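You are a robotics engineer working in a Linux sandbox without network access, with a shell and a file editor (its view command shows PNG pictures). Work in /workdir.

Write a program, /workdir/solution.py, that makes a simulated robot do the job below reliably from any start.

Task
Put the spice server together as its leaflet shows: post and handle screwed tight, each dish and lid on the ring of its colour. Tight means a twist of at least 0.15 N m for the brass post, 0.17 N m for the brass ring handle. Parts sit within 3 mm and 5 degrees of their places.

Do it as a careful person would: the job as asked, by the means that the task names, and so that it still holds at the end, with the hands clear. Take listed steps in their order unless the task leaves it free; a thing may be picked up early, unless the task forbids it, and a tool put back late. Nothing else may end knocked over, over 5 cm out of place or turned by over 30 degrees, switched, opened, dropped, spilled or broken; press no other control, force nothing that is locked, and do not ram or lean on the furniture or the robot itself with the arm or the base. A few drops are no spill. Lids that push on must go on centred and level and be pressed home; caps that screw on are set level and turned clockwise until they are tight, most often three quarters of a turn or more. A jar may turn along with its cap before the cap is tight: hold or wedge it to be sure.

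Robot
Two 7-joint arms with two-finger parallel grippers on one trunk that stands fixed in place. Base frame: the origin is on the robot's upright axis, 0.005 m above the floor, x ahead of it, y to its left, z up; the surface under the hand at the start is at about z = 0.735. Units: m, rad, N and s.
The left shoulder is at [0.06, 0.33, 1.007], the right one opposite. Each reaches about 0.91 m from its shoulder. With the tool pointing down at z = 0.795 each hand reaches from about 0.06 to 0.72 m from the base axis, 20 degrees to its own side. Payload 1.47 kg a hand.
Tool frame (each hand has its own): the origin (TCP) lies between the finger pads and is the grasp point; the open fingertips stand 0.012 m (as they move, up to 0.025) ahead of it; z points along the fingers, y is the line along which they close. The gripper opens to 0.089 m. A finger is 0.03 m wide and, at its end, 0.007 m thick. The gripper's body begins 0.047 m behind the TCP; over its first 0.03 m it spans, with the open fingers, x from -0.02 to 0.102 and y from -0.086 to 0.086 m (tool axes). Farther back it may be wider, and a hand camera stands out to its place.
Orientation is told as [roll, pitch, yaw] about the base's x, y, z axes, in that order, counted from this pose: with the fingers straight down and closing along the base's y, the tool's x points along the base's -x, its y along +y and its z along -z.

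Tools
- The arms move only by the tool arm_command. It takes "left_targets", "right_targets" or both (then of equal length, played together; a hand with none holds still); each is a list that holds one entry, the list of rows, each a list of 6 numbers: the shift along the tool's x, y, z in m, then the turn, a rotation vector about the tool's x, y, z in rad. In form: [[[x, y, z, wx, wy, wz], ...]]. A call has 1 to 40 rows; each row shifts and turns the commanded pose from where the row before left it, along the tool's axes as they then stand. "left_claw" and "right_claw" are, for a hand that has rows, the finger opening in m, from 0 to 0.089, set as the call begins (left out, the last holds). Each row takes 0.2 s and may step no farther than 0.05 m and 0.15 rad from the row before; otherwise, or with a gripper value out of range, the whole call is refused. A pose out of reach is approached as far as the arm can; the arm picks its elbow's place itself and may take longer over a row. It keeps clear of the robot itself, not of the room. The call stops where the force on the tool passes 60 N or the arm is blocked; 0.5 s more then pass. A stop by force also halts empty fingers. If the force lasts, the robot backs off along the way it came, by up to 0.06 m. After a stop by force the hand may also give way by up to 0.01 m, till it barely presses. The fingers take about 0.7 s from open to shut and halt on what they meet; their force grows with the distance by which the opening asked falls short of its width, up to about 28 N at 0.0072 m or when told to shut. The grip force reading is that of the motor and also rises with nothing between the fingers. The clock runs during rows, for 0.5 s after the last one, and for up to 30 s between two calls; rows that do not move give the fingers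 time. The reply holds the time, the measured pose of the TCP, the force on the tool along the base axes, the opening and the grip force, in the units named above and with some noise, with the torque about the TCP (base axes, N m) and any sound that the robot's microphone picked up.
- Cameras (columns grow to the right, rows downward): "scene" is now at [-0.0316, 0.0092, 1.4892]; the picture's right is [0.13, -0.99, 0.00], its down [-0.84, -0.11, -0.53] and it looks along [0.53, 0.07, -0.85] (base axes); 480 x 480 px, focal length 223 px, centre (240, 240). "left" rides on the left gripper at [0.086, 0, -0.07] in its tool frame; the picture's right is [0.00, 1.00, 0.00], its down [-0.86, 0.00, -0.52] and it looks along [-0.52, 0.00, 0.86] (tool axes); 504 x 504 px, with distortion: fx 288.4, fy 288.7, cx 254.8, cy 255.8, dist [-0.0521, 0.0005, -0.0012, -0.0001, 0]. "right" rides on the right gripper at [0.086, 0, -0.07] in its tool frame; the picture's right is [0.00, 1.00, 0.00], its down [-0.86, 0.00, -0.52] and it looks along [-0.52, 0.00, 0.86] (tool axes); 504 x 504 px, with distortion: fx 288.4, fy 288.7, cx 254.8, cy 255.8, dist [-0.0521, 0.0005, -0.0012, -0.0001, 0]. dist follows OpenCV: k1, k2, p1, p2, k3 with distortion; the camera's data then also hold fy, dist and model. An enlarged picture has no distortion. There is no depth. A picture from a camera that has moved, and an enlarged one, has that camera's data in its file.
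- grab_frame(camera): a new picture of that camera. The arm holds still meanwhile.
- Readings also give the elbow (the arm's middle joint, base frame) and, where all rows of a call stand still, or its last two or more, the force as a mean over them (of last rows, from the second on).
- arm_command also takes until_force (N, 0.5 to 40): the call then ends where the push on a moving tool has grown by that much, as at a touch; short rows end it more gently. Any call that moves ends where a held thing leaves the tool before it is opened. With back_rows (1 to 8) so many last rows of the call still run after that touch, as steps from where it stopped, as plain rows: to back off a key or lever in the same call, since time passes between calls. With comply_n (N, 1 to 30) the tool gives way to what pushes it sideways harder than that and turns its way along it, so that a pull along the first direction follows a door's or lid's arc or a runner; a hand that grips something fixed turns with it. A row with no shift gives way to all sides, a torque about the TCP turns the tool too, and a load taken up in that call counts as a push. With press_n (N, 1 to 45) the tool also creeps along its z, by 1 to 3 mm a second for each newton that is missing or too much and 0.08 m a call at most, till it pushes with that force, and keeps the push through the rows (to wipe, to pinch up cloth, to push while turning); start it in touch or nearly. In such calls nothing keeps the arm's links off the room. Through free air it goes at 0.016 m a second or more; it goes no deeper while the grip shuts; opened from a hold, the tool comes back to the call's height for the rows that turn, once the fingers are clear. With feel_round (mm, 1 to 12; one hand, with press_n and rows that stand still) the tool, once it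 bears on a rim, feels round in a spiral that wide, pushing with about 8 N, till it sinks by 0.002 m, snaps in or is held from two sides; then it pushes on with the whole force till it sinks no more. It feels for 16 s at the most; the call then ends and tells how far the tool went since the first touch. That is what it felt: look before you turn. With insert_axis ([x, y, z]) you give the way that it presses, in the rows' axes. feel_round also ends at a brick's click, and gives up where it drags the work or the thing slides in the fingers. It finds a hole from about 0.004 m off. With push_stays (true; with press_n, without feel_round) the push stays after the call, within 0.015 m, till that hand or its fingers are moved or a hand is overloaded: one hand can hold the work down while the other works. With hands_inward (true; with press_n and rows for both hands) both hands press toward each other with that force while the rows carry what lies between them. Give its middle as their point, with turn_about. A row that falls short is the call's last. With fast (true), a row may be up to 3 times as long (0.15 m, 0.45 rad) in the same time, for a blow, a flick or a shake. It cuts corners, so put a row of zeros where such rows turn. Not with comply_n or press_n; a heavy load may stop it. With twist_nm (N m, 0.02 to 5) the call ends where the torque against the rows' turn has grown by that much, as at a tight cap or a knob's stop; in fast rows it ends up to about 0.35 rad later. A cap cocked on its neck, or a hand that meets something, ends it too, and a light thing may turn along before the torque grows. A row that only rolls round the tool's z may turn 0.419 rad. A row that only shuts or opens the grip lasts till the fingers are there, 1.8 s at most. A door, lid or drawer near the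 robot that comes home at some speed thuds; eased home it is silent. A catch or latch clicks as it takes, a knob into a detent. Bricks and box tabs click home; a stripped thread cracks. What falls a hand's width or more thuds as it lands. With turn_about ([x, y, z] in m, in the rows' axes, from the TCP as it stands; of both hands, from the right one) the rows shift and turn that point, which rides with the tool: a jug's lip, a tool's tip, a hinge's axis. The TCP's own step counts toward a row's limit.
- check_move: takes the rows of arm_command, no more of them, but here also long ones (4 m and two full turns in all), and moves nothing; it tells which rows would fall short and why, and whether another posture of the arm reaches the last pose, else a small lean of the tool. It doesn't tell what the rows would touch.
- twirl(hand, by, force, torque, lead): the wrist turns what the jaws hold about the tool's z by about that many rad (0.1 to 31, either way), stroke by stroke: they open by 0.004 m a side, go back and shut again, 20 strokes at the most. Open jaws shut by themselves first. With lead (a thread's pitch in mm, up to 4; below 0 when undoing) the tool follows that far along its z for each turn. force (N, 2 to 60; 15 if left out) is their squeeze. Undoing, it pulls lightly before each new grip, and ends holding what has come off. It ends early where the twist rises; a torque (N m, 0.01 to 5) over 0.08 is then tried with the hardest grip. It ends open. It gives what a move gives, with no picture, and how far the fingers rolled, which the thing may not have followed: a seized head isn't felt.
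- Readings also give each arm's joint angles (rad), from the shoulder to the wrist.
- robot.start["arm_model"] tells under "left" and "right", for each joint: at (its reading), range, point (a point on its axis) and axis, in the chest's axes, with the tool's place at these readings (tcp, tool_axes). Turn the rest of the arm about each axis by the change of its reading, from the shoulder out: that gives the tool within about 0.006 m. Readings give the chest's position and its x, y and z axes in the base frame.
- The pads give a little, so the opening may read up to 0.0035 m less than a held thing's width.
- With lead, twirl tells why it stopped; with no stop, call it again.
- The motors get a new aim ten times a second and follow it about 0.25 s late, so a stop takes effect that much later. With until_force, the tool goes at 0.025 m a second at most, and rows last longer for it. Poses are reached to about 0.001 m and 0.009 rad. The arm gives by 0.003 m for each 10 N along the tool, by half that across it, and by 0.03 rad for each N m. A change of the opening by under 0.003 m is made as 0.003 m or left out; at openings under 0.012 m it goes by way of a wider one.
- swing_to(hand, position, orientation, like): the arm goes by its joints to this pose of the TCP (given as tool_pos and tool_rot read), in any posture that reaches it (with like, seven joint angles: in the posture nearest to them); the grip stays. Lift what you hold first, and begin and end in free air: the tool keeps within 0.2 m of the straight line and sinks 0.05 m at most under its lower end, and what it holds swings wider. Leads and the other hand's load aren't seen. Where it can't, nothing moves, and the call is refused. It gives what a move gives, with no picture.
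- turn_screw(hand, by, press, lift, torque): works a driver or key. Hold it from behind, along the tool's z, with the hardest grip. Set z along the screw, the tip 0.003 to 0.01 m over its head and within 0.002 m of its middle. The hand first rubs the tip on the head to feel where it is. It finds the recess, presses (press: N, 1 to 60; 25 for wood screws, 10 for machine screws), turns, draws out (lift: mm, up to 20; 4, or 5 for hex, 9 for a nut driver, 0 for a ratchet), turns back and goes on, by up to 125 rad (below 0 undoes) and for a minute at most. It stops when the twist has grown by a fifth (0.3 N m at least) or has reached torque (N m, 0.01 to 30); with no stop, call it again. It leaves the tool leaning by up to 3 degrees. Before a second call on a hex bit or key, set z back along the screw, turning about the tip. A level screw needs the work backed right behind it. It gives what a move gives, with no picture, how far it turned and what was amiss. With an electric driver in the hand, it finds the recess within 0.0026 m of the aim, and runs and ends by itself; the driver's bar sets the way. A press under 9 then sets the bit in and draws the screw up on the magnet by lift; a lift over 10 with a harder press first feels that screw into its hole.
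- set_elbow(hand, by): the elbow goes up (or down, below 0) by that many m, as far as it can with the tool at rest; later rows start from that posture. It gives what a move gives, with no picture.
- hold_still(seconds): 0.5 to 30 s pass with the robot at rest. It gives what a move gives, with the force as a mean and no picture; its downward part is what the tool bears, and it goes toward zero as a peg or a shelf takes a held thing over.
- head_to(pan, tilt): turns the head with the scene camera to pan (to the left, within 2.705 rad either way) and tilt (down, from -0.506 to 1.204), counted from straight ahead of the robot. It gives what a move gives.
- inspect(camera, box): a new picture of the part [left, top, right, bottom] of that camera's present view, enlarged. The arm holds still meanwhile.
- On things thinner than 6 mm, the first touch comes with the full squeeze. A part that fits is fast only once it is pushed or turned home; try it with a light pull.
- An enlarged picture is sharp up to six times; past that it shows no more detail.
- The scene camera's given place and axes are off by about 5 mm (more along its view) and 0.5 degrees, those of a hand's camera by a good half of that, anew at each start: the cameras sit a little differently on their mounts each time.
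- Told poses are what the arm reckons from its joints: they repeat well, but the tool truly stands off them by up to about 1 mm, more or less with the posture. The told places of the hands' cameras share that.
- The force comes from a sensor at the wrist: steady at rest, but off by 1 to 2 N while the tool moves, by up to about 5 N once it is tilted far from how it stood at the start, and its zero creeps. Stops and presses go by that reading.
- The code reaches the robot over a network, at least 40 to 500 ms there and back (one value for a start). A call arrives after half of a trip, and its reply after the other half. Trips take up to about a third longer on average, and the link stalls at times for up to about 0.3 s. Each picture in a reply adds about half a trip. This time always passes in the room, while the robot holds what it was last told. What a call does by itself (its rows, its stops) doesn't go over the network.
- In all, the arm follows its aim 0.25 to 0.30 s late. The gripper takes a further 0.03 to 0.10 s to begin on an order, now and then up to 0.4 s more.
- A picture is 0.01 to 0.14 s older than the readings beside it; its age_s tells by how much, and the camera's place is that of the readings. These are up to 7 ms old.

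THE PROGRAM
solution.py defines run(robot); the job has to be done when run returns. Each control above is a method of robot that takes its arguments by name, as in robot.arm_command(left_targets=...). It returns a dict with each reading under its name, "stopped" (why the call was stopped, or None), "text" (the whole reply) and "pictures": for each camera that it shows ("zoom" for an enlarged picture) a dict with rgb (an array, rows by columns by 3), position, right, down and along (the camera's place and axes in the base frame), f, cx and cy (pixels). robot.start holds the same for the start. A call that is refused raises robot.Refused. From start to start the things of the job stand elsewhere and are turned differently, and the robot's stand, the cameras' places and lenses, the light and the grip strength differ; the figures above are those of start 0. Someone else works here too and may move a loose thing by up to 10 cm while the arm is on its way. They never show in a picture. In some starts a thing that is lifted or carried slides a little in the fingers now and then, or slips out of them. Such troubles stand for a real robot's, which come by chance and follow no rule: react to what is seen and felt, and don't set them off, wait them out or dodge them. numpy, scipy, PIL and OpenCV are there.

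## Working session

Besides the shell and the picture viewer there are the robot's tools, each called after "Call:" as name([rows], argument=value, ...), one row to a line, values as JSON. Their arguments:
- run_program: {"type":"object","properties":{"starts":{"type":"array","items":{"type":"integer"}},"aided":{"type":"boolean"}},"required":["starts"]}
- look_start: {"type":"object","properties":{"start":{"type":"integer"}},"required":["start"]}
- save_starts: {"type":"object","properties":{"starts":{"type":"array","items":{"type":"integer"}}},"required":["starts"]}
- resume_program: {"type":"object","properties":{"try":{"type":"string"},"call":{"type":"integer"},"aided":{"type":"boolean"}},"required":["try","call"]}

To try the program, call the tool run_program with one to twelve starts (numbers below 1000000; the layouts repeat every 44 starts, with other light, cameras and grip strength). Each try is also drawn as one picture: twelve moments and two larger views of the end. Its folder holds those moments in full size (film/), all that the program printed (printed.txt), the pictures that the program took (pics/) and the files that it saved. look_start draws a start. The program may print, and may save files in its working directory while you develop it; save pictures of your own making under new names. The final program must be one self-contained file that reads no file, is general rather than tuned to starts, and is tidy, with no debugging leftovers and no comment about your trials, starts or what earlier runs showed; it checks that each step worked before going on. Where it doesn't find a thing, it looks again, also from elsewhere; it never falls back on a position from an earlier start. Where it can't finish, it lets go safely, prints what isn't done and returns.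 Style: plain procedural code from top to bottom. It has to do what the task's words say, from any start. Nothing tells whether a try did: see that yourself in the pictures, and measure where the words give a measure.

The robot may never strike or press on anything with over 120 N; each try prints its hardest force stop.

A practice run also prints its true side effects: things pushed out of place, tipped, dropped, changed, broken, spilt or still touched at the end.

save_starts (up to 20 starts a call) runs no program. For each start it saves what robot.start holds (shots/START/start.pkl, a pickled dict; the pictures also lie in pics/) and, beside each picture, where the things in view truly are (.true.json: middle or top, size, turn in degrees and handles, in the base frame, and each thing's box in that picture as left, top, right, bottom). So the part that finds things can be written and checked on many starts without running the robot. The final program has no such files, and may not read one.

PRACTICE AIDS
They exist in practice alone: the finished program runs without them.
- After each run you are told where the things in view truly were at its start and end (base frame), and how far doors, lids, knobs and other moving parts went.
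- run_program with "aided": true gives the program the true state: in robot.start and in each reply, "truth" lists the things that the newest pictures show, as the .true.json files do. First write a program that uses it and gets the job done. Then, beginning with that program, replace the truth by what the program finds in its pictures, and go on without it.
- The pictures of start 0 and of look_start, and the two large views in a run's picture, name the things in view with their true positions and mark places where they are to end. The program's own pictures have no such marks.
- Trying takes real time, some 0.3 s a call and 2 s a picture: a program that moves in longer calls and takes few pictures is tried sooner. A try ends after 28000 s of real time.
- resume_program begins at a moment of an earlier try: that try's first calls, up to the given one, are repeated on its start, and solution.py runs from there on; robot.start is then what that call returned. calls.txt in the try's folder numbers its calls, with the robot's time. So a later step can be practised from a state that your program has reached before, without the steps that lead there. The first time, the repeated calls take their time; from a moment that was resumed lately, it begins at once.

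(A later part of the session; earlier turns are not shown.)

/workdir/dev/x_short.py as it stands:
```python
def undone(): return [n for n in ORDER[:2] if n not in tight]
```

```bash
cd /workdir; cat src/j_plan.py src/k_carry.py src/m_run.py
```

```text
# ---------------------------------------------------------------- planning grips

# where a part can be gripped: height and width there in mm, and a cost
WAISTS = {'post': ((49, 12.8, 0), (83, 25.6, 0), (32, 13.8, 1)), 'handle': ((30.8, 38.2, 0), (5.3, 24, 1)),
          'dish': ((26.5, 58.2, 0),), 'lid': ((48.2, 17.6, 0), (8.7, 58.2, 3))}
# where it can touch the pads: mm from their middle line and from their tips
PAD_SPOTS = ((0, 12), (0, 8), (6, 8), (-6, 8), (0, 5.2), (9, 5.5), (-9, 5.5), (0, 4), (10.5, 4), (-10.5, 4),
             (11.7, 3.3), (-11.7, 3.3))
HOVER = 0.06    # the hand comes straight down, and goes straight up, by this much


def tool_for(grip, p, R):
    """The tool poses that put a gripped part at poses p, R."""
    axes = R @ np.swapaxes(grip['R'], -1, -2)
    return p - (axes @ grip['p'][..., None])[..., 0], axes


def part_in(hand):
    """The part in a hand, where it is now."""
    p, R = pose_of(hand)
    return new_part(held[hand]['name'], p + R @ held[hand]['p'], R @ held[hand]['R'])


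def note_grip(hand, part):
    p, R = pose_of(hand)
    held[hand].update(p=(part['p'] - p) @ R, R=R.T @ part['R'])


def floor_gap(hand, grip, p, R):
    """The gap from the hand to the table and the surroundings, with the fingers open or shut."""
    balls = np.vstack([hand_balls(grip['open']), hand_balls(grip['shut'])])
    balls[:, 3] *= 1.15
    return clearance(hand, carried(balls, p, R), skip=list(parts))


def room_for(hand, grip, p, R):
    """The gap that the open hand keeps on its way down to tool poses; zero where it can't go."""
    gap = np.where(floor_gap(hand, grip, p, R) > 0, 0.1, 0)
    for width, rise in [(grip['shut'] + 0.003, 0)] + [(grip['open'], rise) for rise in np.linspace(0, HOVER, 5)]:
        k = np.flatnonzero(gap > 0.002)
        balls = carried(hand_balls(width), p[k] + rise * UP, R[k])
        own = ((balls[..., :3] - p[k, None]) @ R[k] - grip['p'][k, None]) @ grip['R'][k] / world['mm']
        clear = hand in held or (shape_distance(grip['kind'], own) * world['mm'] - balls[..., 3]).min(1) > 0.0008
        gap[k] = np.minimum(gap[k], clearance(hand, balls, skip=[grip['name']], floor=False)) * clear
    return gap * (gap > 0.002)


def rate(hand, grip, p, R):
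    """For tool poses at a part: the postures that hover over them, and what each costs."""
    gap = room_for(hand, grip, p, R) * (R[:, 2, 2] < 0.1)
    k = np.flatnonzero(gap)
    q, cost = np.zeros((len(p), 7)), np.full(len(p), np.inf)
    if len(k):
        q[k], strain = postures(hand, p[k] + HOVER * UP, R[k])
        low, miss = inverse(hand, q[k], p[k], R[k], 8)
        fine = (miss < 3e-4) & (low[:, 3] > LEAST_BEND) & (clearance(hand, arm_balls(hand, low)) > 0.012)
        cost[k] = np.where(fine, strain + 2 * np.maximum(0, 1 - gap[k] / 0.016) ** 2, np.inf)
    return q, cost + 6 * np.maximum(0, R[:, 2, 2] + 0.3)


def some_of(grip, k):
    return dict(grip, p=grip['p'][k], R=grip['R'][k])


def grips_on(hand, name, height, width, play):
    """For each slant of the hand to a part's axis, the best grip on the part as it lies: grips, postures, costs."""
    part = parts[name]
    kind = part['kind']
    sides = np.radians([90, -90] if kind == 'handle' and height > 15 else np.arange(0, 360, 15))
    count = max(8, round(np.degrees(tilt_of(part)) / 13))
    side, slant = (a.ravel() for a in np.meshgrid(sides, np.radians(13 * np.arange(-count, count + 1))))
    axes = np.swapaxes(spin(UP, side) @ spin([0, 1, 0], slant) @ FINGERS_DOWN, 1, 2)
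    upward = axes @ part['R'][2]
    k = np.flatnonzero((upward[:, 2] < -0.55) & (abs(upward[:, 1]) < (0.62 if kind in THREADS else 0.36)))
    spots = np.array([(x, 0, 1000 * fingertip(width * world['mm']) - depth) for x, depth in PAD_SPOTS]) / 1000
    bites = np.array([min(15 - abs(x), depth) for x, depth in PAD_SPOTS])
    feet = spots - height * world['mm'] * axes[k, None, :, 2]
    grips = dict(name=name, kind=kind, height=height, shut=width * world['mm'], open=width * world['mm'] + play,
                 loose=max(waist[1] for waist in WAISTS[kind] if waist[0] >= height) * world['mm'] + play,
                 p=feet.reshape(-1, 3), R=np.repeat(axes[k], len(spots), 0))
    room = room_for(hand, grips, *tool_for(grips, part['p'], part['R'])).reshape(len(k), len(spots))
    spot = np.argmax((room > 0) * (np.minimum(room, 0.008) * 500 + bites), 1)
    grips = some_of(grips, np.arange(len(k)) * len(spots) + spot)
    q, cost = rate(hand, grips, *tool_for(grips, part['p'], part['R']))
    end_on = abs(np.sum(unit(spots[spot] - CAMERA_PLACE) * grips['R'][:, :, 2], 1)) > 0.9
    cost += (1.2 * (1 + upward[k, 2]) + 4 * upward[k, 1] ** 2 + 0.25 * slant[k] ** 2 + 1.5 * end_on
             + 5 * np.maximum(0, 1 - bites[spot] / 8) ** 2)
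    best = [min(np.flatnonzero(slant[k] == a), key=lambda i: cost[i]) for a in np.unique(slant[k])]
    best = [i for i in best if np.isfinite(cost[i])]
    return some_of(grips, best), q[best], cost[best]


def plan_placing(hand, grip, R, goals):
    """The best way to set down a gripped part that now has axes R. A goal is a point, a tilt and a cost."""
    poses, closing = [], unit(R @ grip['R'][1] * [1, 1, 0])
    R = shortest_turn(R @ grip['R'][1], closing) @ R
    for point, tilt, price in goals:
        rested = min((spin(closing, side * tilt) @ shortest_turn(R[:, 2], UP) @ R for side in (1, -1)),
                     key=lambda axes: axes[2] @ grip['R'][2])
        for turn in spin(UP, np.arange(24) * np.pi / 12):
            part = new_part(grip['name'], np.zeros(3), turn @ rested)
            poses.append((point - [*middle_of(part)[:2], outside_of(part)[:, 2].min()], part['R'], price))
    places, axes, prices = map(np.array, zip(*poses))
    grips = dict(grip, open=grip['loose'], p=np.tile(grip['p'], (len(poses), 1)),
                 R=np.tile(grip['R'], (len(poses), 1, 1)))
    q, cost = rate(hand, grips, *tool_for(grips, places, axes))
    facing_away = length(axes[:, :2, 2]) + axes[:, 0, 2]    # a part is best righted with its top toward the robot
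    return q, cost + prices + 2 * facing_away, places, axes


def raised(part, direction, most):
    """A part, moved along a direction until it no longer seems sunk into the board or the table."""
    points = outside_of(part)
    floor = world['level'] - BOARD_THICKNESS * (np.max(on_board(points), 0) > -0.004)
    return dict(part, p=part['p'] + np.clip((floor - points[:, 2]).max(), 0, most) * direction / direction[2])


def plan_transfer(name, goals, variety):
    """The hand, grip and hover posture that take a part to one of the goals most easily, if any does."""
    best, least = None, np.inf
    parts[name] = raised(parts[name], UP, 0.002)
    for play, (height, width, price), hand in product((0.014, 0.005), WAISTS[parts[name]['kind']], HANDS):
        price += 2 * (play < 0.01) + variety * chance.random()
        if price >= least:
            continue
        grips, hovers, costs = grips_on(hand, name, height, width, play)
        costs = costs + price + variety * chance.random(len(costs))
        for k in np.argsort(costs):
            if costs[k] < least:
                q, cost, _, _ = plan_placing(hand, some_of(grips, k), parts[name]['R'], goals)
                total = costs[k] + (cost + 0.04 * abs(q - hovers[k]).sum(1)).min()
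                if total < least:
                    best, least = (hand, some_of(grips, k), hovers[k]), total
    print('  plan', name, best and best[0], round(least, 2), best and np.round(np.degrees(np.arctan2(best[1]['R'][0, 2], -best[1]['R'][2, 2]))), best and (round(best[1]['shut'] * 1e3), round(best[1]['open'] * 1e3)))
    return best


def board_goals(name):
    """Ways to lay a part down on the most open place of the board that both hands reach."""
    points = table_grid(world['level'], 0.01).reshape(-1, 3)
    room = np.min([distance_to(part, points + 0.01 * UP) for key, part in parts.items() if key != name], 0)
    room = np.minimum(room, -1.3 * np.max(on_board(points), 0))
    point = points[np.argmax(np.minimum(room, 0.085) - 0.1 * length(points[:, :2] - [0.42, 0.04]))]
    tilts = {'post': [91], 'handle': [104], 'dish': [0, 64, 20, 86], 'lid': [0, 25, 40, 115]}[name.split()[-1]]
    return [(point + 0.003 * UP, np.radians(tilt), 3 * k) for k, tilt in enumerate(tilts)]


# ---------------------------------------------------------------- picking up and setting down

def close_up(robot, hand, part):
    return look(robot, hand, middle_of(part), 0.075 if part['kind'] == 'post' else 0.05)


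def lift(robot, hand, height):
    move_freely(robot, hand, pose_of(hand)[0] + height * UP, step=0.008)


def lower(robot, hand, p, step=0.002):
    """Goes to a place until the tool meets something; tells how far above that place it ended."""
    move(robot, hand, p, step=step, until_force=4)
    return pose_of(hand)[0][2] - p[2]


def check_hold(hand, grip):
    if not -0.005 < width_of(hand) - grip['shut'] < 0.003:
        print('    width', width_of(hand), grip['shut'], now['text'][-200:])
        raise Trouble(f"the {grip['name']} is not in the fingers as it should be")


def pick_up(robot, hand, grip, hover):
    name = grip['name']
    park(robot, other_hand(hand))
    set_fingers(robot, hand, grip['open'])
    travel(robot, hand, hover)
    views = []
    for height in (0.025, 0.016):
        settle(robot)
        views.append(close_up(robot, hand, parts[name]))
        parts[name] = refit(name, parts[name], views[-1:], 0.008)
        parts[name] = raised(refit(name, parts[name], views, 0.002), views[-1]['told'] - parts[name]['p'], 0.004)
        p, R = tool_for(grip, parts[name]['p'], parts[name]['R'])
        gap = clearance(hand, carried(hand_balls(grip['open']), p, R), skip=[name], floor=False)
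        if gap < 0 or floor_gap(hand, grip, p, R) < -0.0025:
            raise Trouble(f'there is no room for this grip on the {name}')
        move_freely(robot, hand, np.append(p[:2], pose_of(hand)[0][2]), R)
        if lower(robot, hand, p + height * UP, 0.005) > 0.004:
            raise Trouble(f'the hand met something over the {name}')
    # on a part that lies low, the fingers go on until they feel the table, to get the deepest bite
    lies_low = to_world(parts[name], grip['height'] * UP)[2] - outside_of(parts[name])[:, 2].min() < 0.0095
    if lower(robot, hand, p - 0.003 * lies_low * UP, 0.0012) > 0.003 + 0.003 * lies_low:
        raise Trouble(f'the hand met something beside the {name}')
    print('   down', lies_low, np.round((pose_of(hand)[0] - p) * 1e3, 1), bool(now['stopped']), np.round(now[hand + '_contact_force'], 1), round(1e3 * (carried(hand_balls(grip['open']), *pose_of(hand))[:, 2].min() - world['level']), 1))
    if now['stopped'] or lies_low:
        lift(robot, hand, 0.0002 + max(0, fingertip(grip['shut']) - fingertip(grip['open'])) * -R[2, 2])
    set_fingers(robot, hand, 0)
    check_hold(hand, grip)
    held[hand] = dict(grip)
    note_grip(hand, parts.pop(name))
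    lift(robot, hand, HOVER)
    sight_load(robot, hand, 0.008)


def sight_load(robot, hand, reach):
    """Measures how the part sits in the fingers."""
    settle(robot)
    check_hold(hand, held[hand])
    part = part_in(hand)
    note_grip(hand, refit(held[hand]['name'], part, [close_up(robot, hand, part)], reach))


def tied(views, part):
    """The views, each shifted to agree with a part that was fitted in it."""
    return [dict(view, told=view['told'] - slip, slack=0.00015) if share > 0.2 else view
            for view, slip, share in zip(views, part['slips'], part['shares'])]


def sight_seat(robot, hand):
    """Measures the held part against its seat, with all cameras; tells the seat's place."""
    settle(robot)
    check_hold(hand, held[hand])
    name, part = held[hand]['name'], part_in(hand)
    views = [look(robot, camera, part['p'], 0.07 if camera == hand else 0.13) for camera in CAMERAS]
    move_stand(refit('stand', parts['stand'], views, 0.005, True, [part]))
    views, seat, base = tied(views, parts['stand']), seat_of(name)[0], base_of(name)
    if base != 'stand':
        parts[base] = refit(base, dict(parts[base], p=seat_of(base)[0], R=np.eye(3)), views, 0.003, True, [part])
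        views, seat = tied(views, parts[base]), seat + parts[base]['p'] - seat_of(base)[0]
    note_grip(hand, refit(name, part, views, 0.006))
    return seat


def hiding(hand, q, target, eye):
    """For each posture, from 0 to 1, how much the arm hides a target from an eye."""
    body = hand_balls(0)
    balls = np.hstack([carried(body[body[:, 3] > 0.015], *forward(hand, q)[:2]), arm_balls(hand, q)])
    return np.clip(1 - apart(balls, np.linspace([*target, 0], [*eye, 0], 30)) / 0.025, 0, 1)


def hover_over(robot, hand, goals, variety):
    """Carries the held part over the easiest of its goals, and tells the part's pose there."""
    q, cost, places, axes = plan_placing(hand, held[hand], part_in(hand)['R'], goals)
    cost = cost + 0.04 * abs(q - joints_of(hand)).sum(1) + variety * chance.random(len(q))
    p, R = pose_of(other_hand(hand))
    for eye, weight in ((p + R @ CAMERA_PLACE, 0.8), (robot.start['pictures']['scene']['position'], 0.4)):
        cost += weight * hiding(hand, q, goals[0][0] + HOVER * UP, eye)
    if not np.isfinite(cost.min()):
        raise Trouble(f"the {held[hand]['name']} can't be set down from this grip")
    k = np.argmin(cost)
    travel(robot, hand, q[k])
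    return places[k], axes[k]


def release(robot, hand):
    part, grip = part_in(hand), held.pop(hand)
    parts[grip['name']] = part
    set_fingers(robot, hand, max(grip['loose'], width_of(hand) + 0.005))
    lift(robot, hand, HOVER)


def put_on_board(robot, hand, variety=0):
    p, R = hover_over(robot, hand, board_goals(held[hand]['name']), variety)
    lower(robot, hand, tool_for(held[hand], p, R)[0] - 0.007 * UP)
    release(robot, hand)


def line_up(robot, hand, height):
    """Holds the part upright over its seat, by eye; tells the seat's place."""
    for most_off, most_tilt in np.linspace((0.001, 0.025), (0.0026, 0.06), 5):
        seat, part = sight_seat(robot, hand), part_in(hand)
        off = part['p'] - seat - height * UP
        p, R = tool_for(held[hand], seat + height * UP, shortest_turn(part['R'][:, 2], UP) @ part['R'])
        print('   line up', np.round(off * 1e3, 1), round(np.degrees(tilt_of(part)), 1))
        if off[2] > 0.004:
            move_freely(robot, hand, p + off[2] * UP, R, 0.006)
            lower(robot, hand, p, 0.005)
            continue
        move_freely(robot, hand, p, R, 0.003)
        if length(off[:2]) < most_off and tilt_of(part) < most_tilt:
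            return seat
    raise Trouble(f"the {held[hand]['name']} does not stay over its seat")


def put_in_seat(robot, hand, variety):
    """Sets a threaded part on its stud with a light push, any other in its seat without one."""
    name = held[hand]['name']
    seat, entry = seat_of(name)
    hover_over(robot, hand, [(seat, 0, 0)], variety)
    deep_enough = entry - 0.002 if name in THREADS else 0.0025
    for attempt in range(4):
        seat = line_up(robot, hand, entry + 0.005)
        aim = seat + 0.0007 * UP + min(attempt + variety, 3) * 0.0005 * heading(chance.uniform(0, 2 * np.pi))
        move_freely(robot, hand, pose_of(hand)[0] + aim + (entry + 0.002) * UP - part_in(hand)['p'], step=0.002)
        lower(robot, hand, pose_of(hand)[0] + aim - part_in(hand)['p'], 0.0012)
        print('   lowered', np.round((part_in(hand)['p'] - seat) * 1e3, 1), bool(now['stopped']))
        seat = sight_seat(robot, hand)
        height = part_in(hand)['p'][2] - seat[2]
        print('   seated', np.round((part_in(hand)['p'] - seat) * 1e3, 1), round(np.degrees(tilt_of(part_in(hand))), 1))
        if height < deep_enough and tilt_of(part_in(hand)) < 0.07:
            release(robot, hand)
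            mounted.append(name)
            return
        lift(robot, hand, entry + 0.006 - height)
    raise Trouble(f'the {name} does not go into its seat')


def mount_part(robot, name, variety):
    """Brings a part to its seat. Where no one grip serves for that, it or a neighbour goes to the open board."""
    if name not in parts:
        raise Trouble(f'the {name} is not to be seen')
    plan = plan_transfer(name, [(seat_of(name)[0], 0, 0)], variety)
    if plan:
        pick_up(robot, *plan)
        put_in_seat(robot, plan[0], variety)
        return
    gaps = {key: distance_to(parts[key], outside_of(parts[name])).min() for key in undone() if key in parts}
    for mover in [name] + sorted((key for key in gaps if key != name and gaps[key] < 0.05), key=gaps.get):
        plan = plan_transfer(mover, board_goals(mover), variety)
        if plan:
            pick_up(robot, *plan)
            put_on_board(robot, plan[0], variety)
            return
    raise Trouble(f'there is no room to grip the {name}')


# ---------------------------------------------------------------- the job

def draw_back(robot):
    """Frees the fingers of whatever they don't carry, and lifts the hands clear."""
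    settle(robot)
    for hand in upper_first():
        if width_of(hand) < 0.002:
            held.pop(hand, None)
        if hand not in held and 0.002 < width_of(hand) < 0.08 and now[hand + '_grasp_force'] > 5:
            set_fingers(robot, hand, width_of(hand) + 0.008)
        if clearance(hand, carried(load_balls(hand), *pose_of(hand))) < 0.025:
            move(robot, hand, pose_of(hand)[0] + 0.05 * UP, step=0.008)


def undone():
    return [name for name in ORDER if name not in (tight if name in THREADS else mounted)]


def next_part(attempts):
    """Of the parts in the leaflet's first unfinished step the one in hand, else the one that has been tried least."""
    kind = undone()[0].split()[-1]
    return min((name for name in undone() if name.endswith(kind)),
               key=lambda name: (name not in names_held(), attempts.count(name)))


def work_on(robot, name, variety):
    for hand in list(held):
        if held[hand]['name'] != name or held[hand].get('retried'):
            put_on_board(robot, hand, variety)
            return
        held[hand]['retried'] = True
        put_in_seat(robot, hand, variety)
    if name not in mounted:
        mount_part(robot, name, variety)
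    if name in mounted and name in THREADS:
        screw_tight(robot, name)


def lay_down(robot, hand):
    """Lowers the held part onto the open board with the fingers down, whichever way up it then is."""
    point = board_goals(held[hand]['name'])[0][0]
    q, strain = postures(hand, np.tile(point + 0.16 * UP, (12, 1)), spin(UP, np.arange(12) * np.pi / 6) @ FINGERS_DOWN)
    travel(robot, hand, q[np.argmin(strain)])
    lower(robot, hand, point, 0.004)
    release(robot, hand)


def give_up(robot):
    """Puts what the hands hold on the board, and draws them back."""
    for put_down in (put_on_board, lay_down):
        try:
            draw_back(robot)
            for hand in list(held):
                put_down(robot, hand)
            park_both(robot)
            break
        except (Trouble, robot.Refused) as why:
            print(f'While letting go: {why}.')
    print('Not done:', ', '.join(undone()) or 'the last check')


def run(robot):
    now.update(robot.start)
    learn_arms(robot.start)
    world.update(level=TABLE_MIDDLE[2], mm=0.001, calibrated=False, surveyed=False)
    attempts, name = [], None
    while attempts.count(None) < MOST_ATTEMPTS:
        doubted, name = name if attempts.count(name) > 1 else None, None
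        try:
            draw_back(robot)
            if not world['calibrated']:
                get_bearings(robot)
            survey(robot, doubted)
            print('survey', now['time_s'], *[f"{n[0]}{n.split()[-1][0]}:{float(p.get('sure', 0)):.2f}" for n, p in parts.items() if n not in mounted], *[f"{n[0]}{n.split()[-1][0]}:{np.round((parts[n]['p'] - seat_of(n)[0]) * 1e3, 1)}{np.degrees(tilt_of(parts[n])):.1f}" for n in ORDER if n in parts and length(parts[n]['p'] - seat_of(n)[0]) < .02])
            if not undone():
                print('The spice server is put together.')
                return
            name = next_part(attempts)
            if attempts.count(name) == MOST_ATTEMPTS:
                break
            print(name, now['time_s'])
            work_on(robot, name, attempts.count(name))
        except (Trouble, robot.Refused) as why:
            print(f'Looking again: {why}.')
        attempts.append(name)
    give_up(robot)
```

```bash
cd /workdir; cat runs/038_start1007/printed.txt | head -30; echo ----; cat runs/038_start1010/printed.txt | head -30; ls runs/038_start1007 | head; ls runs/038_start1007/pics | wc -l;  ls runs/038_start1010/pics | wc -l
```

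```text
Looking again: the hand met something beside the post.
Looking again: there is no room to grip the post.
Looking again: there is no room to grip the post.
Looking again: there is no room to grip the post.
Looking again: there is no room to grip the post.
Looking again: there is no room to grip the post.
Looking again: there is no room to grip the post.
Looking again: there is no room to grip the post.
Not done: post, handle, yellow dish, green dish, blue dish, yellow lid, green lid, blue lid
----
Looking again: the post is not where it was.
Looking again: the post is not where it was.
Looking again: the post is not where it was.
Looking again: the post is not where it was.
Looking again: the hand met something over the post.
Looking again: the post is not where it was.
Looking again: the hand met something over the post.
Looking again: the hand met something over the post.
Not done: post, handle, yellow dish, green dish, blue dish, yellow lid, green lid, blue lid
calls.txt
film
film.png
pics
printed.txt
solution.py
304
298
```

```bash
cd /workdir; sh dev/mk2.sh < dev/x_short.py; cat src/f_move.py; cat dev/logpics.py dev/lib.py dev/show.py dev/why.py
```

```text
# ---------------------------------------------------------------- moving

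held = {}    # hand -> name of the part in it, with that part's place and axes in the tool frame


def other_hand(hand):
    return HANDS[1 - HANDS.index(hand)]


def names_held():
    return [grip['name'] for grip in held.values()]


def pose_of(hand):
    turn = Rotation.from_euler('xyz', now[hand + '_tool_rot']).as_matrix()
    return np.array(now[hand + '_tool_pos']), turn @ FINGERS_DOWN


def joints_of(hand):
    return np.array(now[hand + '_joint angles'])


def width_of(hand):
    return now[hand + '_width']


def twist_of(hand):
    return now[hand + '_wrist_torque'][2]


def command(robot, hand, rows, **options):
    """Plays rows with one hand; tells why they stopped early, if they did."""
    now.update(robot.arm_command(**{hand + '_targets': [np.asarray(rows, float).tolist()]}, **options))
    return now['stopped']


def settle(robot):
    now.update(robot.hold_still(seconds=0.5))


def set_fingers(robot, hand, width):
    command(robot, hand, np.zeros((1, 6)), **{hand + '_claw': float(min(width, WIDEST))})


def move(robot, hand, p, R=None, step=0.02, **options):
    """Takes the tool along a straight line; tells why it stopped early, if it did."""
    place, axes = pose_of(hand)
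    turn = np.zeros(3) if R is None else vector_of(axes.T @ R)
    count = int(np.clip(np.ceil(max(length(p - place) / step, length(turn) / 0.1)), 1, 40))
    rows = [[*((p - place) / count @ axes @ turn_of(turn * k / count)), *turn / count] for k in range(count)]
    return command(robot, hand, rows, **options)


def move_freely(robot, hand, p, R=None, step=0.02):
    stop = move(robot, hand, p, R, step)
    if stop:
        raise Trouble(f'a move ended early: {stop}')


def load_balls(hand):
    """Balls in the tool frame for the hand and what it holds."""
    balls = hand_balls(width_of(hand))
    if hand in held:
        balls = np.vstack([balls, carried(part_balls(held[hand]['kind']), held[hand]['p'], held[hand]['R'])])
    return balls


def leg_clearance(hand, a, b):
    """The gaps along a swing from one posture to another."""
    q = np.linspace(a, b, int(np.clip(abs(b - a).max() / 0.03, 8, 60)))
    p, R, _, _ = forward(hand, q)
    gaps = np.minimum(clearance(hand, carried(load_balls(hand), p, R)), clearance(hand, arm_balls(hand, q)))
    sags = p[:, 2].min() < min(p[0, 2], p[-1, 2]) - 0.04
    strays = length(p - np.linspace(p[0], p[-1], len(p))).max() > 0.17
    stretches = b[3] < min(a[3], LEAST_BEND) - 0.1
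    return gaps - (sags or strays or stretches)


def holds_upright(hand):
    return hand in held and (pose_of(hand)[1] @ held[hand]['R'])[2, 2] > 0.99


def way_over(hand, start, goal, height, pieces):
    """Postures from start to goal that cross at a height; an upright part in the hand stays upright."""
    q = np.linspace(start, goal, pieces + 1)
    p, R, _, _ = forward(hand, q)
    lifted = np.linspace(p[0], p[-1], pieces + 1)
    lifted[:, :2] = p[:, :2]
    lifted[:, 2] = np.maximum(lifted[:, 2], height)
    if holds_upright(hand):
        R = np.array([shortest_turn(axis, UP) for axis in R @ held[hand]['R'][:, 2]]) @ R
    for _ in range(10):
        way = inverse(hand, q, lifted, R, 10, lever=0.3 if holds_upright(hand) else 0.03)[0]
        stretched = way[:, 3] < np.minimum(q[:, 3], LEAST_BEND + 0.1) - 0.01
        if not stretched.any():
            break
        lifted[stretched, :2] -= 0.015 * unit((lifted[stretched] - arms[hand]['point'][0])[:, :2])
    return [start] + [q for q in way if min(abs(q - start).max(), abs(q - goal).max()) > 0.02] + [goal]


def clear_ways(hand, goal):
    """Ways from the arm's posture to another that keep clear of everything, the lowest first, narrow ones last."""
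    start = joints_of(hand)
    ends, axes = forward(hand, np.array([start, goal]))[:2]
    end_gaps = clearance(hand, carried(load_balls(hand), ends, axes))
    fewest = 1 + int(abs(goal - start).max() / 1.6) * holds_upright(hand)
    narrow = []
    for rise, more in product((0, 0.03, 0.06, 0.1, 0.14, 0.18, 0.23, 0.3), (0, 1, 3)):
        way = way_over(hand, start, goal, ends[:, 2].min() + rise, fewest + more)
        gaps = [leg_clearance(hand, a, b) for a, b in zip(way, way[1:])]
        places = np.vstack([forward(hand, np.linspace(a, b, len(g)))[0] for a, b, g in zip(way, way[1:], gaps)])
        wanted = np.minimum(0.022, (end_gaps - 0.004 + 0.04 * length(places[:, None] - ends)).min(1))
        spare = (np.concatenate(gaps) - wanted).min()
        if spare >= 0:
            yield way[1:]
        elif np.concatenate(gaps).min() > 0.004:
            narrow.append((spare, way[1:]))
    yield from (way for _, way in sorted(narrow, key=lambda pair: -pair[0]))


def glide(robot, hand, goal):
    """Leads the tool by rows along the path of a swing; tells whether the arm's joints would follow."""
    q = joints_of(hand)
    p, R, _, _ = forward(hand, np.linspace(q, goal, 41))
    for place, axes in zip(p, R):
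        q, miss = inverse(hand, q, place, axes, 3)
    shifts, turns = (np.diff(p, axis=0)[:, None] @ R[:-1])[:, 0], vector_of(np.swapaxes(R[:-1], 1, 2) @ R[1:])
    print('GLIDE', miss, abs(q - goal).max(), length(shifts).max(), length(turns).max())
    if miss > 0.001 or abs(q - goal).max() > 0.45 or length(shifts).max() > 0.05 or length(turns).max() > 0.149:
        return False
    command(robot, hand, np.hstack([shifts, turns]))
    print('GLIDED', np.round(joints_of(hand) - q, 2))
    return True


def swing(robot, hand, q):
    """Takes the arm to a posture by its joints, or else by rows; tells whether either was possible."""
    p, R, _, _ = forward(hand, q[None])
    angles = Rotation.from_matrix(R[0] @ FINGERS_DOWN).as_euler('xyz')
    try:
        now.update(robot.swing_to(hand=hand, position=p[0].tolist(), orientation=angles.tolist(), like=q.tolist()))
    except robot.Refused:
        print('REFUSED', hand, np.round(joints_of(hand), 2), np.round(q, 2))
        if not glide(robot, hand, q):
            return False
    if now['stopped']:
        raise Trouble(f"a swing ended early: {now['stopped']}")
    if abs(joints_of(hand) - q).max() > 0.3: print('ELSEWHERE', hand, np.round(joints_of(hand), 2), np.round(q, 2))
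    return True


def travel(robot, hand, goal):
    for attempt in range(4):
        way = next(islice(clear_ways(hand, goal), attempt, None), None)
        if way is None:
            break
        if all(swing(robot, hand, q) for q in way):
            return
    raise Trouble('there is no clear way for the arm')


def aimed(direction, roll):
    """Tool axes with z along a direction; at roll 0 the camera is uppermost."""
    return leaning(bearing(direction), np.arccos(unit(direction)[2])) @ spin(UP, roll + np.pi / 2)


def park(robot, hand):
    """Draws the arm back to its own side, from where its camera overlooks the table."""
    shoulder = arms[hand]['point'][0]
    p = shoulder + [0.2, 0.06 * np.sign(shoulder[1]), 0.08]
    sight = unit(TABLE_MIDDLE - p)
    R = np.array([aimed(sight, roll) @ CAMERA_AXES.T for roll in np.arange(24) * np.pi / 12])
    q, strain = postures(hand, p - R @ CAMERA_PLACE + [0, 0, 0.06], R)
    goal = q[np.argmin(strain + 2 * R[:, 2, 2])]
    if abs(goal - joints_of(hand)).max() > 0.15:
        travel(robot, hand, goal)
    if hand not in held and width_of(hand) < WIDEST - 0.005:
        set_fingers(robot, hand, WIDEST)


def upper_first():
    return sorted(HANDS, key=lambda hand: -pose_of(hand)[0][2])


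def park_both(robot):
    for hand in upper_first():
        park(robot, hand)


def robot_solids():
    """The corners of convex pieces that cover both hands and forearms."""
    sphere = unit(lattice(*[(-1, 0, 1)] * 3, 0)[:, :3])
    solids = []
    for hand in HANDS:
        p, R = pose_of(hand)
        solids += [p + lattice(*zip(np.subtract(low, 0.002), np.add(high, 0.002)), 0)[:, :3] @ R.T
                   for low, high in finger_boxes(width_of(hand))]
        solids += [ball[:3] + (ball[3] + 0.004) * sphere for ball in carried(hand_balls(0), p, R) if ball[3] > 0.015]
        links = [ball[:3] + (ball[3] + 0.006) * sphere for ball in arm_balls(hand, joints_of(hand)[None])[0]]
        solids += [np.vstack(pair) for pair in zip(links, links[1:])]
    return solids


def look(robot, camera, target, radius):
    """An enlarged picture that holds a ball round a target."""
    lens = robot.start['pictures'][camera]
    if camera in HANDS:
        p, R = pose_of(camera)
        local = ((target - p) @ R - CAMERA_PLACE) @ CAMERA_AXES
    else:
        local = np.array([lens['right'], lens['down'], lens['along']]) @ (target - lens['position'])
    size, depth = len(lens['rgb']), max(local[2], 0.02)
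    half = int(np.clip(lens['f'] * radius / depth, size / 11, size / 2))
    u, v = np.clip(local[:2] / depth * lens['f'] + [lens['cx'], lens['cy']], half, size - half).astype(int).tolist()
    reply = robot.inspect(camera=camera, box=[u - half, v - half, u + half, v + half])
    loads = [outside_of(part_in(hand)) for hand in held if length(part_in(hand)['p'] - target) > 0.15]
    return make_view(reply['pictures']['zoom'], camera, robot_solids() + loads)


def viewpoints(hand, target, distance):
    """Clear postures with the fingers pointing at a target from a distance: postures, axes, costs."""
    R = np.array([aimed(np.sin(tilt) * heading(toward) - np.cos(tilt) * UP, roll)
                  for tilt in (0.15, 0.45, 0.75, 1.0) for toward in np.arange(12) * np.pi / 6
                  for roll in np.arange(4) * np.pi / 2])
    p = target - distance * R[:, :, 2]
    clear = clearance(hand, carried(load_balls(hand), p, R)) > 0.03
    q, strain = postures(hand, p[clear], R[clear])
    found = np.isfinite(strain)
    return q[found], R[clear][found], (strain + 0.1 * abs(q - joints_of(hand)).sum(1))[found]




import pickle, copy, time as _time
LOG=[]; STATES=[]
_mv=make_view
def make_view(picture,camera,solids):
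    LOG.append((dict(picture,rgb=cv2.imencode('.png',picture['rgb'])[1]),camera,None,None,copy.deepcopy((dict(world,gains=gains),parts,mounts,held,mounted,tight,{k:v for k,v in now.items() if k not in('pictures','text')}))))
    v=_mv(picture,camera,solids); v['id']=len(LOG)-1; return v
_run=run
def run(robot):
    t=_time.time()
    try: _run(robot)
    finally:
        pickle.dump(LOG,open('log.pkl','wb')); print('real',round(_time.time()-t),'cpu',round(_time.process_time()),'pics',len(LOG))
import builtins as _b
_lines=[]
def print(*a):
    s=' '.join(map(str,a)); _lines.append(s); open('log.txt','a').write(s+'\n')
    if s.startswith(('Looking','Not done','The spice','While','real')): _b.print(s[:110])
_upd=None
class _Now(dict):
    def update(self,r):
        if r.get('sound') or 'sound' in r.get('text','').lower() or 'heard' in r.get('text','').lower(): print('SOUND',r.get('time_s'),[l for l in r['text'].split('\n') if 'sound' in l.lower() or 'heard' in l.lower()])
        dict.update(self,r)
now=_Now()
import sys,glob,pickle,time
sys.path.insert(0,'/workdir/dev')
exec(''.join(open(f).read() for f in sorted(glob.glob('/workdir/src/[a-z]_*.py'))))
exec(open('/workdir/dev/common.py').read())
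from tru import truth
def unview(e):
    return make_view(dict(e[0],rgb=cv2.imdecode(e[0]['rgb'],1)),e[1],robot_solids() if len(e)>4 else [])
def reset():
    world.clear(); parts.clear(); world.update(level=.75,mm=.001,surveyed=False); mounted.clear()
    for m in mounts.values(): m[:]=0
NAMES={'stand':'round cedar stand','post':'brass post','handle':'brass ring handle','yellow dish':'yellow paprika dish','green dish':'green cumin dish','blue dish':'blue salt dish','board':'grey wooden board',**{c+' lid':f'small {c} cone lid' for c in COLOURS}}
def true_fit(name,t,vs):
    fs=[]
    for tw in ([0] if t['tilt']<3 else np.arange(24)*np.pi/12 if name=='post' else np.arange(8)*np.pi/4):
        p=new_part(name,np.zeros(3),leaning(tw,np.radians(t['tilt']))); p['p']=t['centre']-middle_of(p); fs.append((likeness(p,vs,lattice(*[[-.003,0,.003]]*3,0)[:,:3]).max(),tw,p))
    return max((fit(p,vs,.006) for _,_,p in sorted(fs)[-3:]),key=lambda f:f['score'])
ALL=[c+' '+k for k in('lid','dish') for c in COLOURS]+['post','handle']
import copy,re
def load(run):
    global LOG
    d=glob.glob(f'/workdir/runs/{run}')[0]; LOG=pickle.load(open(d+'/log.pkl','rb'))
    learn_arms(pickle.load(open(f"/workdir/shots/{int(d.split('start')[1])%44}/start.pkl",'rb'))); return LOG
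def state(i):
    w,p,m,h,mo,ti,n=copy.deepcopy(LOG[i][4])
    for a,b in ((world,w),(parts,p),(mounts,m),(held,h),(now,n)): a.clear(); a.update(b)
    mounted[:]=mo; tight[:]=ti
    if 'gains' in w: gains.update(w['gains'])
    v=unview(LOG[i]); v['id']=i; return v
def axis_off(a,b): return round(float(np.degrees(np.arccos(min(1,a['R'][:,2]@b['R'][:,2])))),2)
def surv(s):
    """first survey of a start: (6 views, all survey views, parts found)"""
    global LOG
    LOG=pickle.load(open(f'/workdir/dev/surv/{s}.pkl','rb')); learn_arms(pickle.load(open(f"/workdir/shots/{int(s)%44}/start.pkl",'rb')))
    k=[i for i,e in enumerate(LOG) if e[4][0].get('calibrated')][0]
    for g in gains.values(): g[:]=1
    if 'gains' not in LOG[-1][4][0]: w=[state(i) for i in range(3)]; state(k); balance_colours(w)
    found=copy.deepcopy(LOG[-1][4][1]); al=[state(i) for i in range(k,len(LOG)-1)]; state(k+6)
    return al[:6],al,found
SURV=sorted(int(f.split('/')[-1][:-4]) for f in glob.glob('/workdir/dev/surv/*.pkl'))
exec(open('/workdir/dev/lib.py').read())
# usage: show.py run cols size id...   (overlay uses the state logged at the next picture group if id ends with +)
load(sys.argv[1]); ims=[]
for a in sys.argv[4:]:
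    i=int(a.rstrip('+r')); v=state(i)
    ps=list(parts.values())+[part_in(h) for h in held]
    if a.endswith('r'): v['range'][:]=10; ims.append(overlay(v,[],2)); continue
    ps=[p for p in ps if border(v,middle_of(p))>-.1]
    im=overlay(v,[],2)
    for p in ps:
        e,_=edges_in_view(p,v,1.6,[o for o in ps if o is not p])
        for u,o in zip(e['pixel'],e['outer']): cv2.circle(im,tuple((((u+.5)*2-.5)*16).astype(int).tolist()),20,(255,0,255) if o else (0,255,255),-1,cv2.LINE_AA,4)
    cv2.putText(im,f"{i} {v['camera']}",(10,40),0,1.3,(255,255,255),3); ims.append(im)
mont(ims,'/tmp/m.png',int(sys.argv[2]),int(sys.argv[3]))
def why(name):
    print(name, 'tilt',round(np.degrees(tilt_of(parts[name])),1),'low',round(1e3*(outside_of(parts[name])[:,2].min()-world['level']),1),np.round(parts[name]['p'],3),'stand',np.round(parts['stand']['p'],3),'mm',world['mm'])
    for (height,width,price),hand in product(WAISTS[parts[name]['kind']],HANDS):
        grips,hov,costs=grips_on(hand,name,height,width,0.014); out=[]
        for k in range(len(costs)):
            g=some_of(grips,k); c=g['p']+g['R'][:,2]*height*world['mm']
            out.append(f"{np.degrees(np.arctan2(g['R'][0,2],-g['R'][2,2])):.0f}({c[0]*1e3:.0f},{(fingertip(g['shut'])-c[2])*1e3:.0f}):{costs[k]:.1f}+{plan_placing(hand,g,parts[name]['R'],[(seat_of(name)[0],0,0)])[1].min():.1f}")
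        print(' ',height,hand,*out)
```

Call:
run_program(starts=[1007,1010])

```text
start 1007: the program ran to its end; ended at 884 s after 283 calls; force stops 0; side effects: none; picture: runs/039_start1007/film.png
truly, at the start (base frame, m): round cedar stand middle [0.539, 0.128, 0.774], turned -98.0 degrees; blue salt dish middle [0.362, 0.158, 0.773], turned -29.0 degrees; small blue cone lid middle [0.649, -0.05, 0.779], turned -102.0 degrees; green cumin dish middle [0.381, 0.263, 0.773], turned -173.0 degrees; small green cone lid middle [0.474, -0.102, 0.783], turned 157.0 degrees; yellow paprika dish middle [0.641, 0.356, 0.773], turned -11.0 degrees; small yellow cone lid middle [0.596, -0.145, 0.78], turned -167.0 degrees; brass post middle [0.722, 0.069, 0.76], turned 153.0 degrees; brass ring handle middle [0.468, 0.003, 0.766], turned 148.0 degrees; grey wooden board middle [0.497, 0.134, 0.752], turned -98.0 degrees; crank knob middle [0.571, -0.37, 0.764], turned -98.0 degrees; red napkin middle [0.72, -0.214, 0.772], its own corners [[0.778, -0.128, 0.748], [0.701, -0.181, 0.747], [0.691, -0.324, 0.747], [0.778, -0.181, 0.747]], 17% lying open
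truly, at the end (base frame, m): round cedar stand middle [0.539, 0.128, 0.774], turned -98.0 degrees; blue salt dish middle [0.362, 0.158, 0.773], turned -29.0 degrees; small blue cone lid middle [0.649, -0.05, 0.779], turned -102.0 degrees; green cumin dish middle [0.381, 0.263, 0.773], turned -173.0 degrees; small green cone lid middle [0.474, -0.102, 0.783], turned 157.0 degrees; yellow paprika dish middle [0.641, 0.356, 0.773], turned -11.0 degrees; small yellow cone lid middle [0.596, -0.145, 0.78], turned -167.0 degrees; brass post middle [0.735, 0.062, 0.759], turned 153.0 degrees; brass ring handle middle [0.468, 0.003, 0.766], turned 148.0 degrees; grey wooden board middle [0.497, 0.134, 0.752], turned -98.0 degrees; crank knob middle [0.571, -0.37, 0.764], turned -98.0 degrees
Looking again: the hand met something beside the post.
Looking again: there is no room to grip the post.
Looking again: there is no room to grip the post.
Looking again: there is no room to grip the post.
Looking again: there is no room to grip the post.
Looking again: there is no room to grip the post.
Looking again: there is no room to grip the post.
Looking again: there is no room to grip the post.
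Not done: post, handle
real 1637 cpu 1085 pics 161

start 1010: the program ran to its end; ended at 848 s after 340 calls; force stops 0; side effects: none; picture: runs/039_start1010/film.png
truly, at the start (base frame, m): round cedar stand middle [0.478, 0.15, 0.76], turned -81.0 degrees; blue salt dish middle [0.445, 0.426, 0.747], turned -78.0 degrees; small blue cone lid middle [0.563, -0.103, 0.764], turned 71.0 degrees; green cumin dish middle [0.546, 0.359, 0.759], turned -5.0 degrees; small green cone lid middle [0.429, -0.025, 0.77], turned -38.0 degrees; yellow paprika dish middle [0.418, 0.323, 0.759], turned 34.0 degrees; small yellow cone lid middle [0.336, -0.095, 0.764], turned 106.0 degrees; brass post middle [0.25, 0.308, 0.75], turned 117.0 degrees; brass ring handle middle [0.312, 0.028, 0.751], turned 136.0 degrees; grey wooden board middle [0.412, 0.163, 0.737], turned -91.0 degrees; red napkin middle [0.677, -0.152, 0.755], its own corners [[0.721, -0.058, 0.732], [0.653, -0.123, 0.731], [0.666, -0.265, 0.731], [0.73, -0.11, 0.731]], 17% lying open; crank knob middle [0.555, -0.331, 0.748], turned -88.0 degrees; spice server leaflet middle [0.732, 0.192, 0.863], turned -84.0 degrees; hopper cover middle [0.66, -0.323, 0.74], turned -88.0 degrees; mill drawer middle [0.56, -0.425, 0.747], turned -88.0 degrees
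truly, at the end (base frame, m): round cedar stand middle [0.478, 0.15, 0.76], turned -81.0 degrees; blue salt dish middle [0.445, 0.426, 0.747], turned -78.0 degrees; small blue cone lid middle [0.563, -0.103, 0.764], turned 71.0 degrees; green cumin dish middle [0.546, 0.359, 0.759], turned -5.0 degrees; small green cone lid middle [0.429, -0.025, 0.77], turned -38.0 degrees; yellow paprika dish middle [0.418, 0.323, 0.759], turned 34.0 degrees; small yellow cone lid middle [0.336, -0.095, 0.764], turned 106.0 degrees; brass post middle [0.25, 0.308, 0.75], turned 117.0 degrees; brass ring handle middle [0.312, 0.028, 0.751], turned 136.0 degrees; grey wooden board middle [0.412, 0.163, 0.737], turned -91.0 degrees; crank knob middle [0.555, -0.331, 0.748], turned -88.0 degrees
Looking again: the post is not where it was.
Looking again: the hand met something over the post.
Looking again: the hand met something over the post.
Looking again: the hand met something over the post.
Looking again: the hand met something over the post.
Looking again: the hand met something over the post.
Looking again: the post is not where it was.
Looking again: the hand met something over the post.
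Not done: post, handle
real 1030 cpu 483 pics 146
```

```bash
cd /workdir; grep -v "closer.*\(lid\|dish\|handle\)" runs/039_start1007/log.txt | cut -c1-170 | head -40; echo; grep -v "closer.*\(lid\|dish\|handle\)" runs/039_start1010/log.txt | cut -c1-170 | head -80
```

```text
    closer post [722.  69. 756.] 91 0.27 0.62 0.95 0.92 0.85 3.0 True 22
    closer post [722.  69. 756.] 91 0.28 0.62 0.93 0.91 0.85 3.0 True 22
survey 67.6 ss:0.00 bd:0.53 bl:0.61 gd:0.49 gl:0.70 yd:0.59 yl:0.71 hh:0.63 pp:0.62
post 67.6
  plan post None inf None None
  plan post left 6.72 -91.0 (12, 17)
    refit post 0.96 0.96 0.95 0.64 [-2.2 -2.8  0.9] 0.2 44
    refit post 0.95 0.95 0.95 0.64 [-0. -0.  0.] 0.0 44
    refit post 0.91 0.89 0.92 0.7 [ 0.3 -0.4  0.1] 0.2 45
    refit post 0.92 0.92 0.95 1.34 [-0.1  0.2 -0.1] 0.0 45
Looking again: the hand met something beside the post.
    closer post [735.  62. 756.] 91 0.28 0.61 0.92 0.9 0.85 3.0 True 54
    closer post [735.  62. 756.] 91 0.27 0.61 0.92 0.9 0.85 3.0 True 54
survey 155.0 ss:0.00 bd:0.50 bl:0.55 gd:0.42 gl:0.61 yd:0.49 yl:0.62 hh:0.54 pp:0.61
post 155.0
  plan post None inf None None
  plan post None inf None None
Looking again: there is no room to grip the post.
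    closer post [735.  62. 757.] 91 0.44 0.49 0.88 0.86 0.8 6.69 True 64
    closer post [735.  62. 757.] 91 0.44 0.49 0.88 0.86 0.8 6.69 True 64
survey 206.2 ss:0.00 bd:0.48 bl:0.50 gd:0.44 gl:0.58 yd:0.50 yl:0.58 hh:0.43 pp:0.49
post 206.2
  plan post None inf None None
  plan post None inf None None
Looking again: there is no room to grip the post.
    closer post [736.  62. 757.] 91 0.44 0.47 0.86 0.83 0.8 6.61 True 77
    closer post [736.  62. 757.] 91 0.44 0.47 0.85 0.83 0.8 6.62 True 77
    closer post [736.  62. 757.] 91 0.27 0.48 0.86 0.84 0.79 6.61 True 77
    closer post [736.  62. 757.] 91 0.28 0.48 0.86 0.84 0.8 6.62 True 77
    closer post [736.  62. 757.] 91 0.48 0.48 0.86 0.83 0.8 6.62 True 77
    closer post [736.  62. 757.] 91 0.47 0.48 0.86 0.84 0.8 6.62 True 77
    closer post [736.  62. 757.] 91 0.27 0.48 0.86 0.84 0.8 6.62 True 77
    closer post [736.  62. 757.] 91 0.27 0.48 0.86 0.84 0.79 6.61 True 77
    closer post [736.  62. 757.] 91 0.47 0.47 0.86 0.83 0.8 6.61 True 77
    closer post [736.  62. 757.] 91 0.47 0.47 0.86 0.83 0.79 6.61 True 77
survey 296.4 ss:0.00 bd:0.45 bl:0.47 gd:0.41 gl:0.55 yd:0.44 yl:0.57 hh:0.41 pp:0.48
post 296.4
  plan post None inf None None
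  plan post None inf None None
Looking again: there is no room to grip the post.

    closer post [252. 307. 750.] 98 0.28 0.68 0.9 0.9 0.95 2.77 True 40
    closer post [251. 307. 749.] 98 0.23 0.69 0.92 0.89 0.95 2.76 True 40
survey 63.6 ss:0.00 bd:0.50 bl:0.57 gd:0.69 gl:0.76 yd:0.69 yl:0.83 hh:0.71 pp:0.69
post 63.6
  plan post right 1.18 -52.0 (26, 40)
REFUSED right [ 0.6  -0.1  -0.01  2.17 -0.39  1.04  1.98] [ 1.5   0.64 -0.    1.74 -1.18  0.79  2.05]
GLIDE [8.79457977e-09] 0.2990601957479461 0.01692793393663512 0.04119766781840873
GLIDED [[-0.17 -0.15 -0.02  0.09  0.18  0.02  0.  ]]
ELSEWHERE right [ 1.09  0.51  0.28  1.82 -1.15  0.94  2.09] [ 1.5   0.64 -0.    1.74 -1.18  0.79  2.05]
    refit post 0.34 0.36 0.54 0.2 [-5.5 14.3 -4.7] 9.0 41
Looking again: the post is not where it was.
survey 115.9 ss:0.00 bd:0.53 bl:0.51 gd:0.61 gl:0.66 yd:0.66 yl:0.72 hh:0.66 pp:0.66
post 115.9
  plan post right 1.86 -65.0 (26, 40)
REFUSED right [ 0.55 -0.11  0.01  2.18 -0.2   0.97  1.79] [ 1.45  0.62 -0.    1.71 -0.84  0.71  1.72]
GLIDE [1.04833161e-08] 0.30008670168452156 0.015964116267740823 0.039248405137787684
GLIDED [[-0.11 -0.09 -0.01  0.05  0.09  0.01  0.02]]
ELSEWHERE right [ 1.1   0.56  0.29  1.74 -0.94  0.83  1.83] [ 1.45  0.62 -0.    1.71 -0.84  0.71  1.72]
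    refit post 0.84 0.87 0.96 0.39 [ 0.2  1.2 -3.8] 1.5 48
    refit post 1.0 1.0 0.99 0.39 [-0.8  1.6 -5.3] 3.1 48
Looking again: the hand met something over the post.
    closer post [251. 307. 748.] 98 0.21 0.64 0.9 0.85 0.95 4.17 True 57
    closer post [251. 307. 748.] 98 0.25 0.63 0.89 0.85 0.95 4.18 True 57
survey 188.5 ss:0.00 bd:0.56 bl:0.40 gd:0.55 gl:0.67 yd:0.62 yl:0.66 hh:0.50 pp:0.64
post 188.5
  plan post right 3.78 -52.0 (26, 31)
REFUSED right [ 0.61 -0.1  -0.02  2.18 -0.38  1.04  1.97] [ 1.51  0.64 -0.    1.73 -1.17  0.8   2.03]
GLIDE [8.95011768e-09] 0.2888706348558231 0.016936329192002914 0.04100924353973353
GLIDED [[-0.17 -0.15 -0.02  0.09  0.18  0.01 -0.  ]]
ELSEWHERE right [ 1.1   0.51  0.27  1.81 -1.14  0.94  2.07] [ 1.51  0.64 -0.    1.73 -1.17  0.8   2.03]
    refit post 0.67 0.76 0.9 0.24 [-0.   1.7 -4.4] 1.5 62
    refit post 0.67 0.77 0.9 0.24 [ 0.  -0.   0.1] 0.0 62
Looking again: the hand met something over the post.
    closer post [251. 307. 749.] 98 0.6 0.61 0.84 0.84 0.96 5.19 True 71
    closer post [251. 307. 749.] 98 0.6 0.61 0.85 0.85 0.96 5.18 True 71
survey 287.9 ss:0.00 bd:0.54 bl:0.48 gd:0.62 gl:0.64 yd:0.64 yl:0.67 hh:0.47 pp:0.61
post 287.9
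  plan post right 2.91 -65.0 (26, 40)
REFUSED right [ 0.52 -0.11  0.03  2.18 -0.2   0.96  1.8 ] [ 1.44  0.62 -0.    1.72 -0.84  0.69  1.73]
GLIDE [1.051904e-08] 0.3151785587992606 0.016022941086181835 0.039580591902775616
GLIDED [[-0.1  -0.09 -0.01  0.06  0.1   0.01  0.01]]
ELSEWHERE right [ 1.09  0.56  0.31  1.76 -0.95  0.82  1.83] [ 1.44  0.62 -0.    1.72 -0.84  0.69  1.73]
    refit post 0.99 0.99 0.96 0.4 [-0.2  0.8 -3.7] 1.5 76
    refit post 0.99 0.99 0.96 0.4 [-0.   0.  -0.1] 0.1 76
Looking again: the hand met something over the post.
    closer post [251. 307. 748.] 98 0.25 0.61 0.85 0.82 0.95 5.17 True 86
    closer post [251. 307. 748.] 98 0.22 0.65 0.86 0.84 0.95 4.75 True 85
survey 391.4 ss:0.00 bd:0.51 bl:0.43 gd:0.51 gl:0.66 yd:0.64 yl:0.60 hh:0.53 pp:0.65
post 391.4
  plan post right 4.15 -65.0 (26, 40)
REFUSED right [ 0.54 -0.1   0.02  2.17 -0.19  0.98  1.78] [ 1.45  0.63 -0.    1.69 -0.82  0.73  1.7 ]
GLIDE [1.08492993e-08] 0.30579349422642343 0.01594927886016731 0.039351684554025095
GLIDED [[-0.1  -0.09 -0.01  0.06  0.09  0.01  0.01]]
ELSEWHERE right [ 1.1   0.57  0.3   1.73 -0.93  0.85  1.8 ] [ 1.45  0.63 -0.    1.69 -0.82  0.73  1.7 ]
    refit post 0.8 0.84 0.94 0.37 [ 0.4  0.9 -2.9] 1.2 90
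    refit post 0.81 0.85 0.94 0.37 [-0.   0.  -0.1] 0.0 90
Looking again: the hand met something over the post.
    closer post [251. 307. 748.] 98 0.28 0.64 0.84 0.84 0.96 4.72 True 99
    closer post [251. 307. 748.] 98 0.24 0.65 0.84 0.82 0.97 4.72 True 99
survey 498.9 ss:0.00 bd:0.52 bl:0.43 gd:0.60 gl:0.64 yd:0.66 yl:0.65 hh:0.53 pp:0.65
post 498.9
  plan post right 3.55 -65.0 (26, 40)
REFUSED right [ 0.56 -0.11  0.    2.18 -0.2   0.98  1.78] [ 1.45  0.63 -0.    1.69 -0.82  0.73  1.7 ]
GLIDE [1.08916215e-08] 0.2914035240440101 0.01592688979383497 0.03914761262696952
GLIDED [[-0.1  -0.09 -0.01  0.06  0.09  0.01  0.01]]
ELSEWHERE right [ 1.11  0.56  0.28  1.73 -0.92  0.84  1.79] [ 1.45  0.63 -0.    1.69 -0.82  0.73  1.7 ]
    refit post 0.95 0.96 0.99 0.41 [ -0.6   2.7 -10.2] 5.0 104
    refit post 0.83 0.87 0.95 0.4 [ 0.8 -1.6  6.1] 3.4 104
Looking again: the hand met something over the post.
    closer post [251. 307. 749.] 98 0.6 0.61 0.83 0.8 0.95 6.61 True 114
    closer post [251. 307. 749.] 98 0.6 0.61 0.83 0.8 0.94 6.61 True 114
survey 590.1 ss:0.00 bd:0.41 bl:0.56 gd:0.52 gl:0.61 yd:0.58 yl:0.66 hh:0.53 pp:0.61
post 590.1
  plan post right 7.59 -52.0 (13, 27)
REFUSED right [ 0.99  0.34  0.    1.9  -0.82  0.88  2.03] [ 1.45  0.66 -0.    1.68 -1.17  0.77  1.97]
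GLIDE [2.6086813e-09] 0.11973182515942488 0.008401558119291913 0.02086101115029559
GLIDED [[-0.12 -0.11 -0.03  0.08  0.13  0.01  0.02]]
    refit post 0.04 0.07 0.0 0.15 [-4.5 16.7 15.4] 13.2 118
Looking again: the post is not where it was.
    closer post [251. 307. 749.] 98 0.31 0.62 0.84 0.82 0.95 6.48 True 128
```

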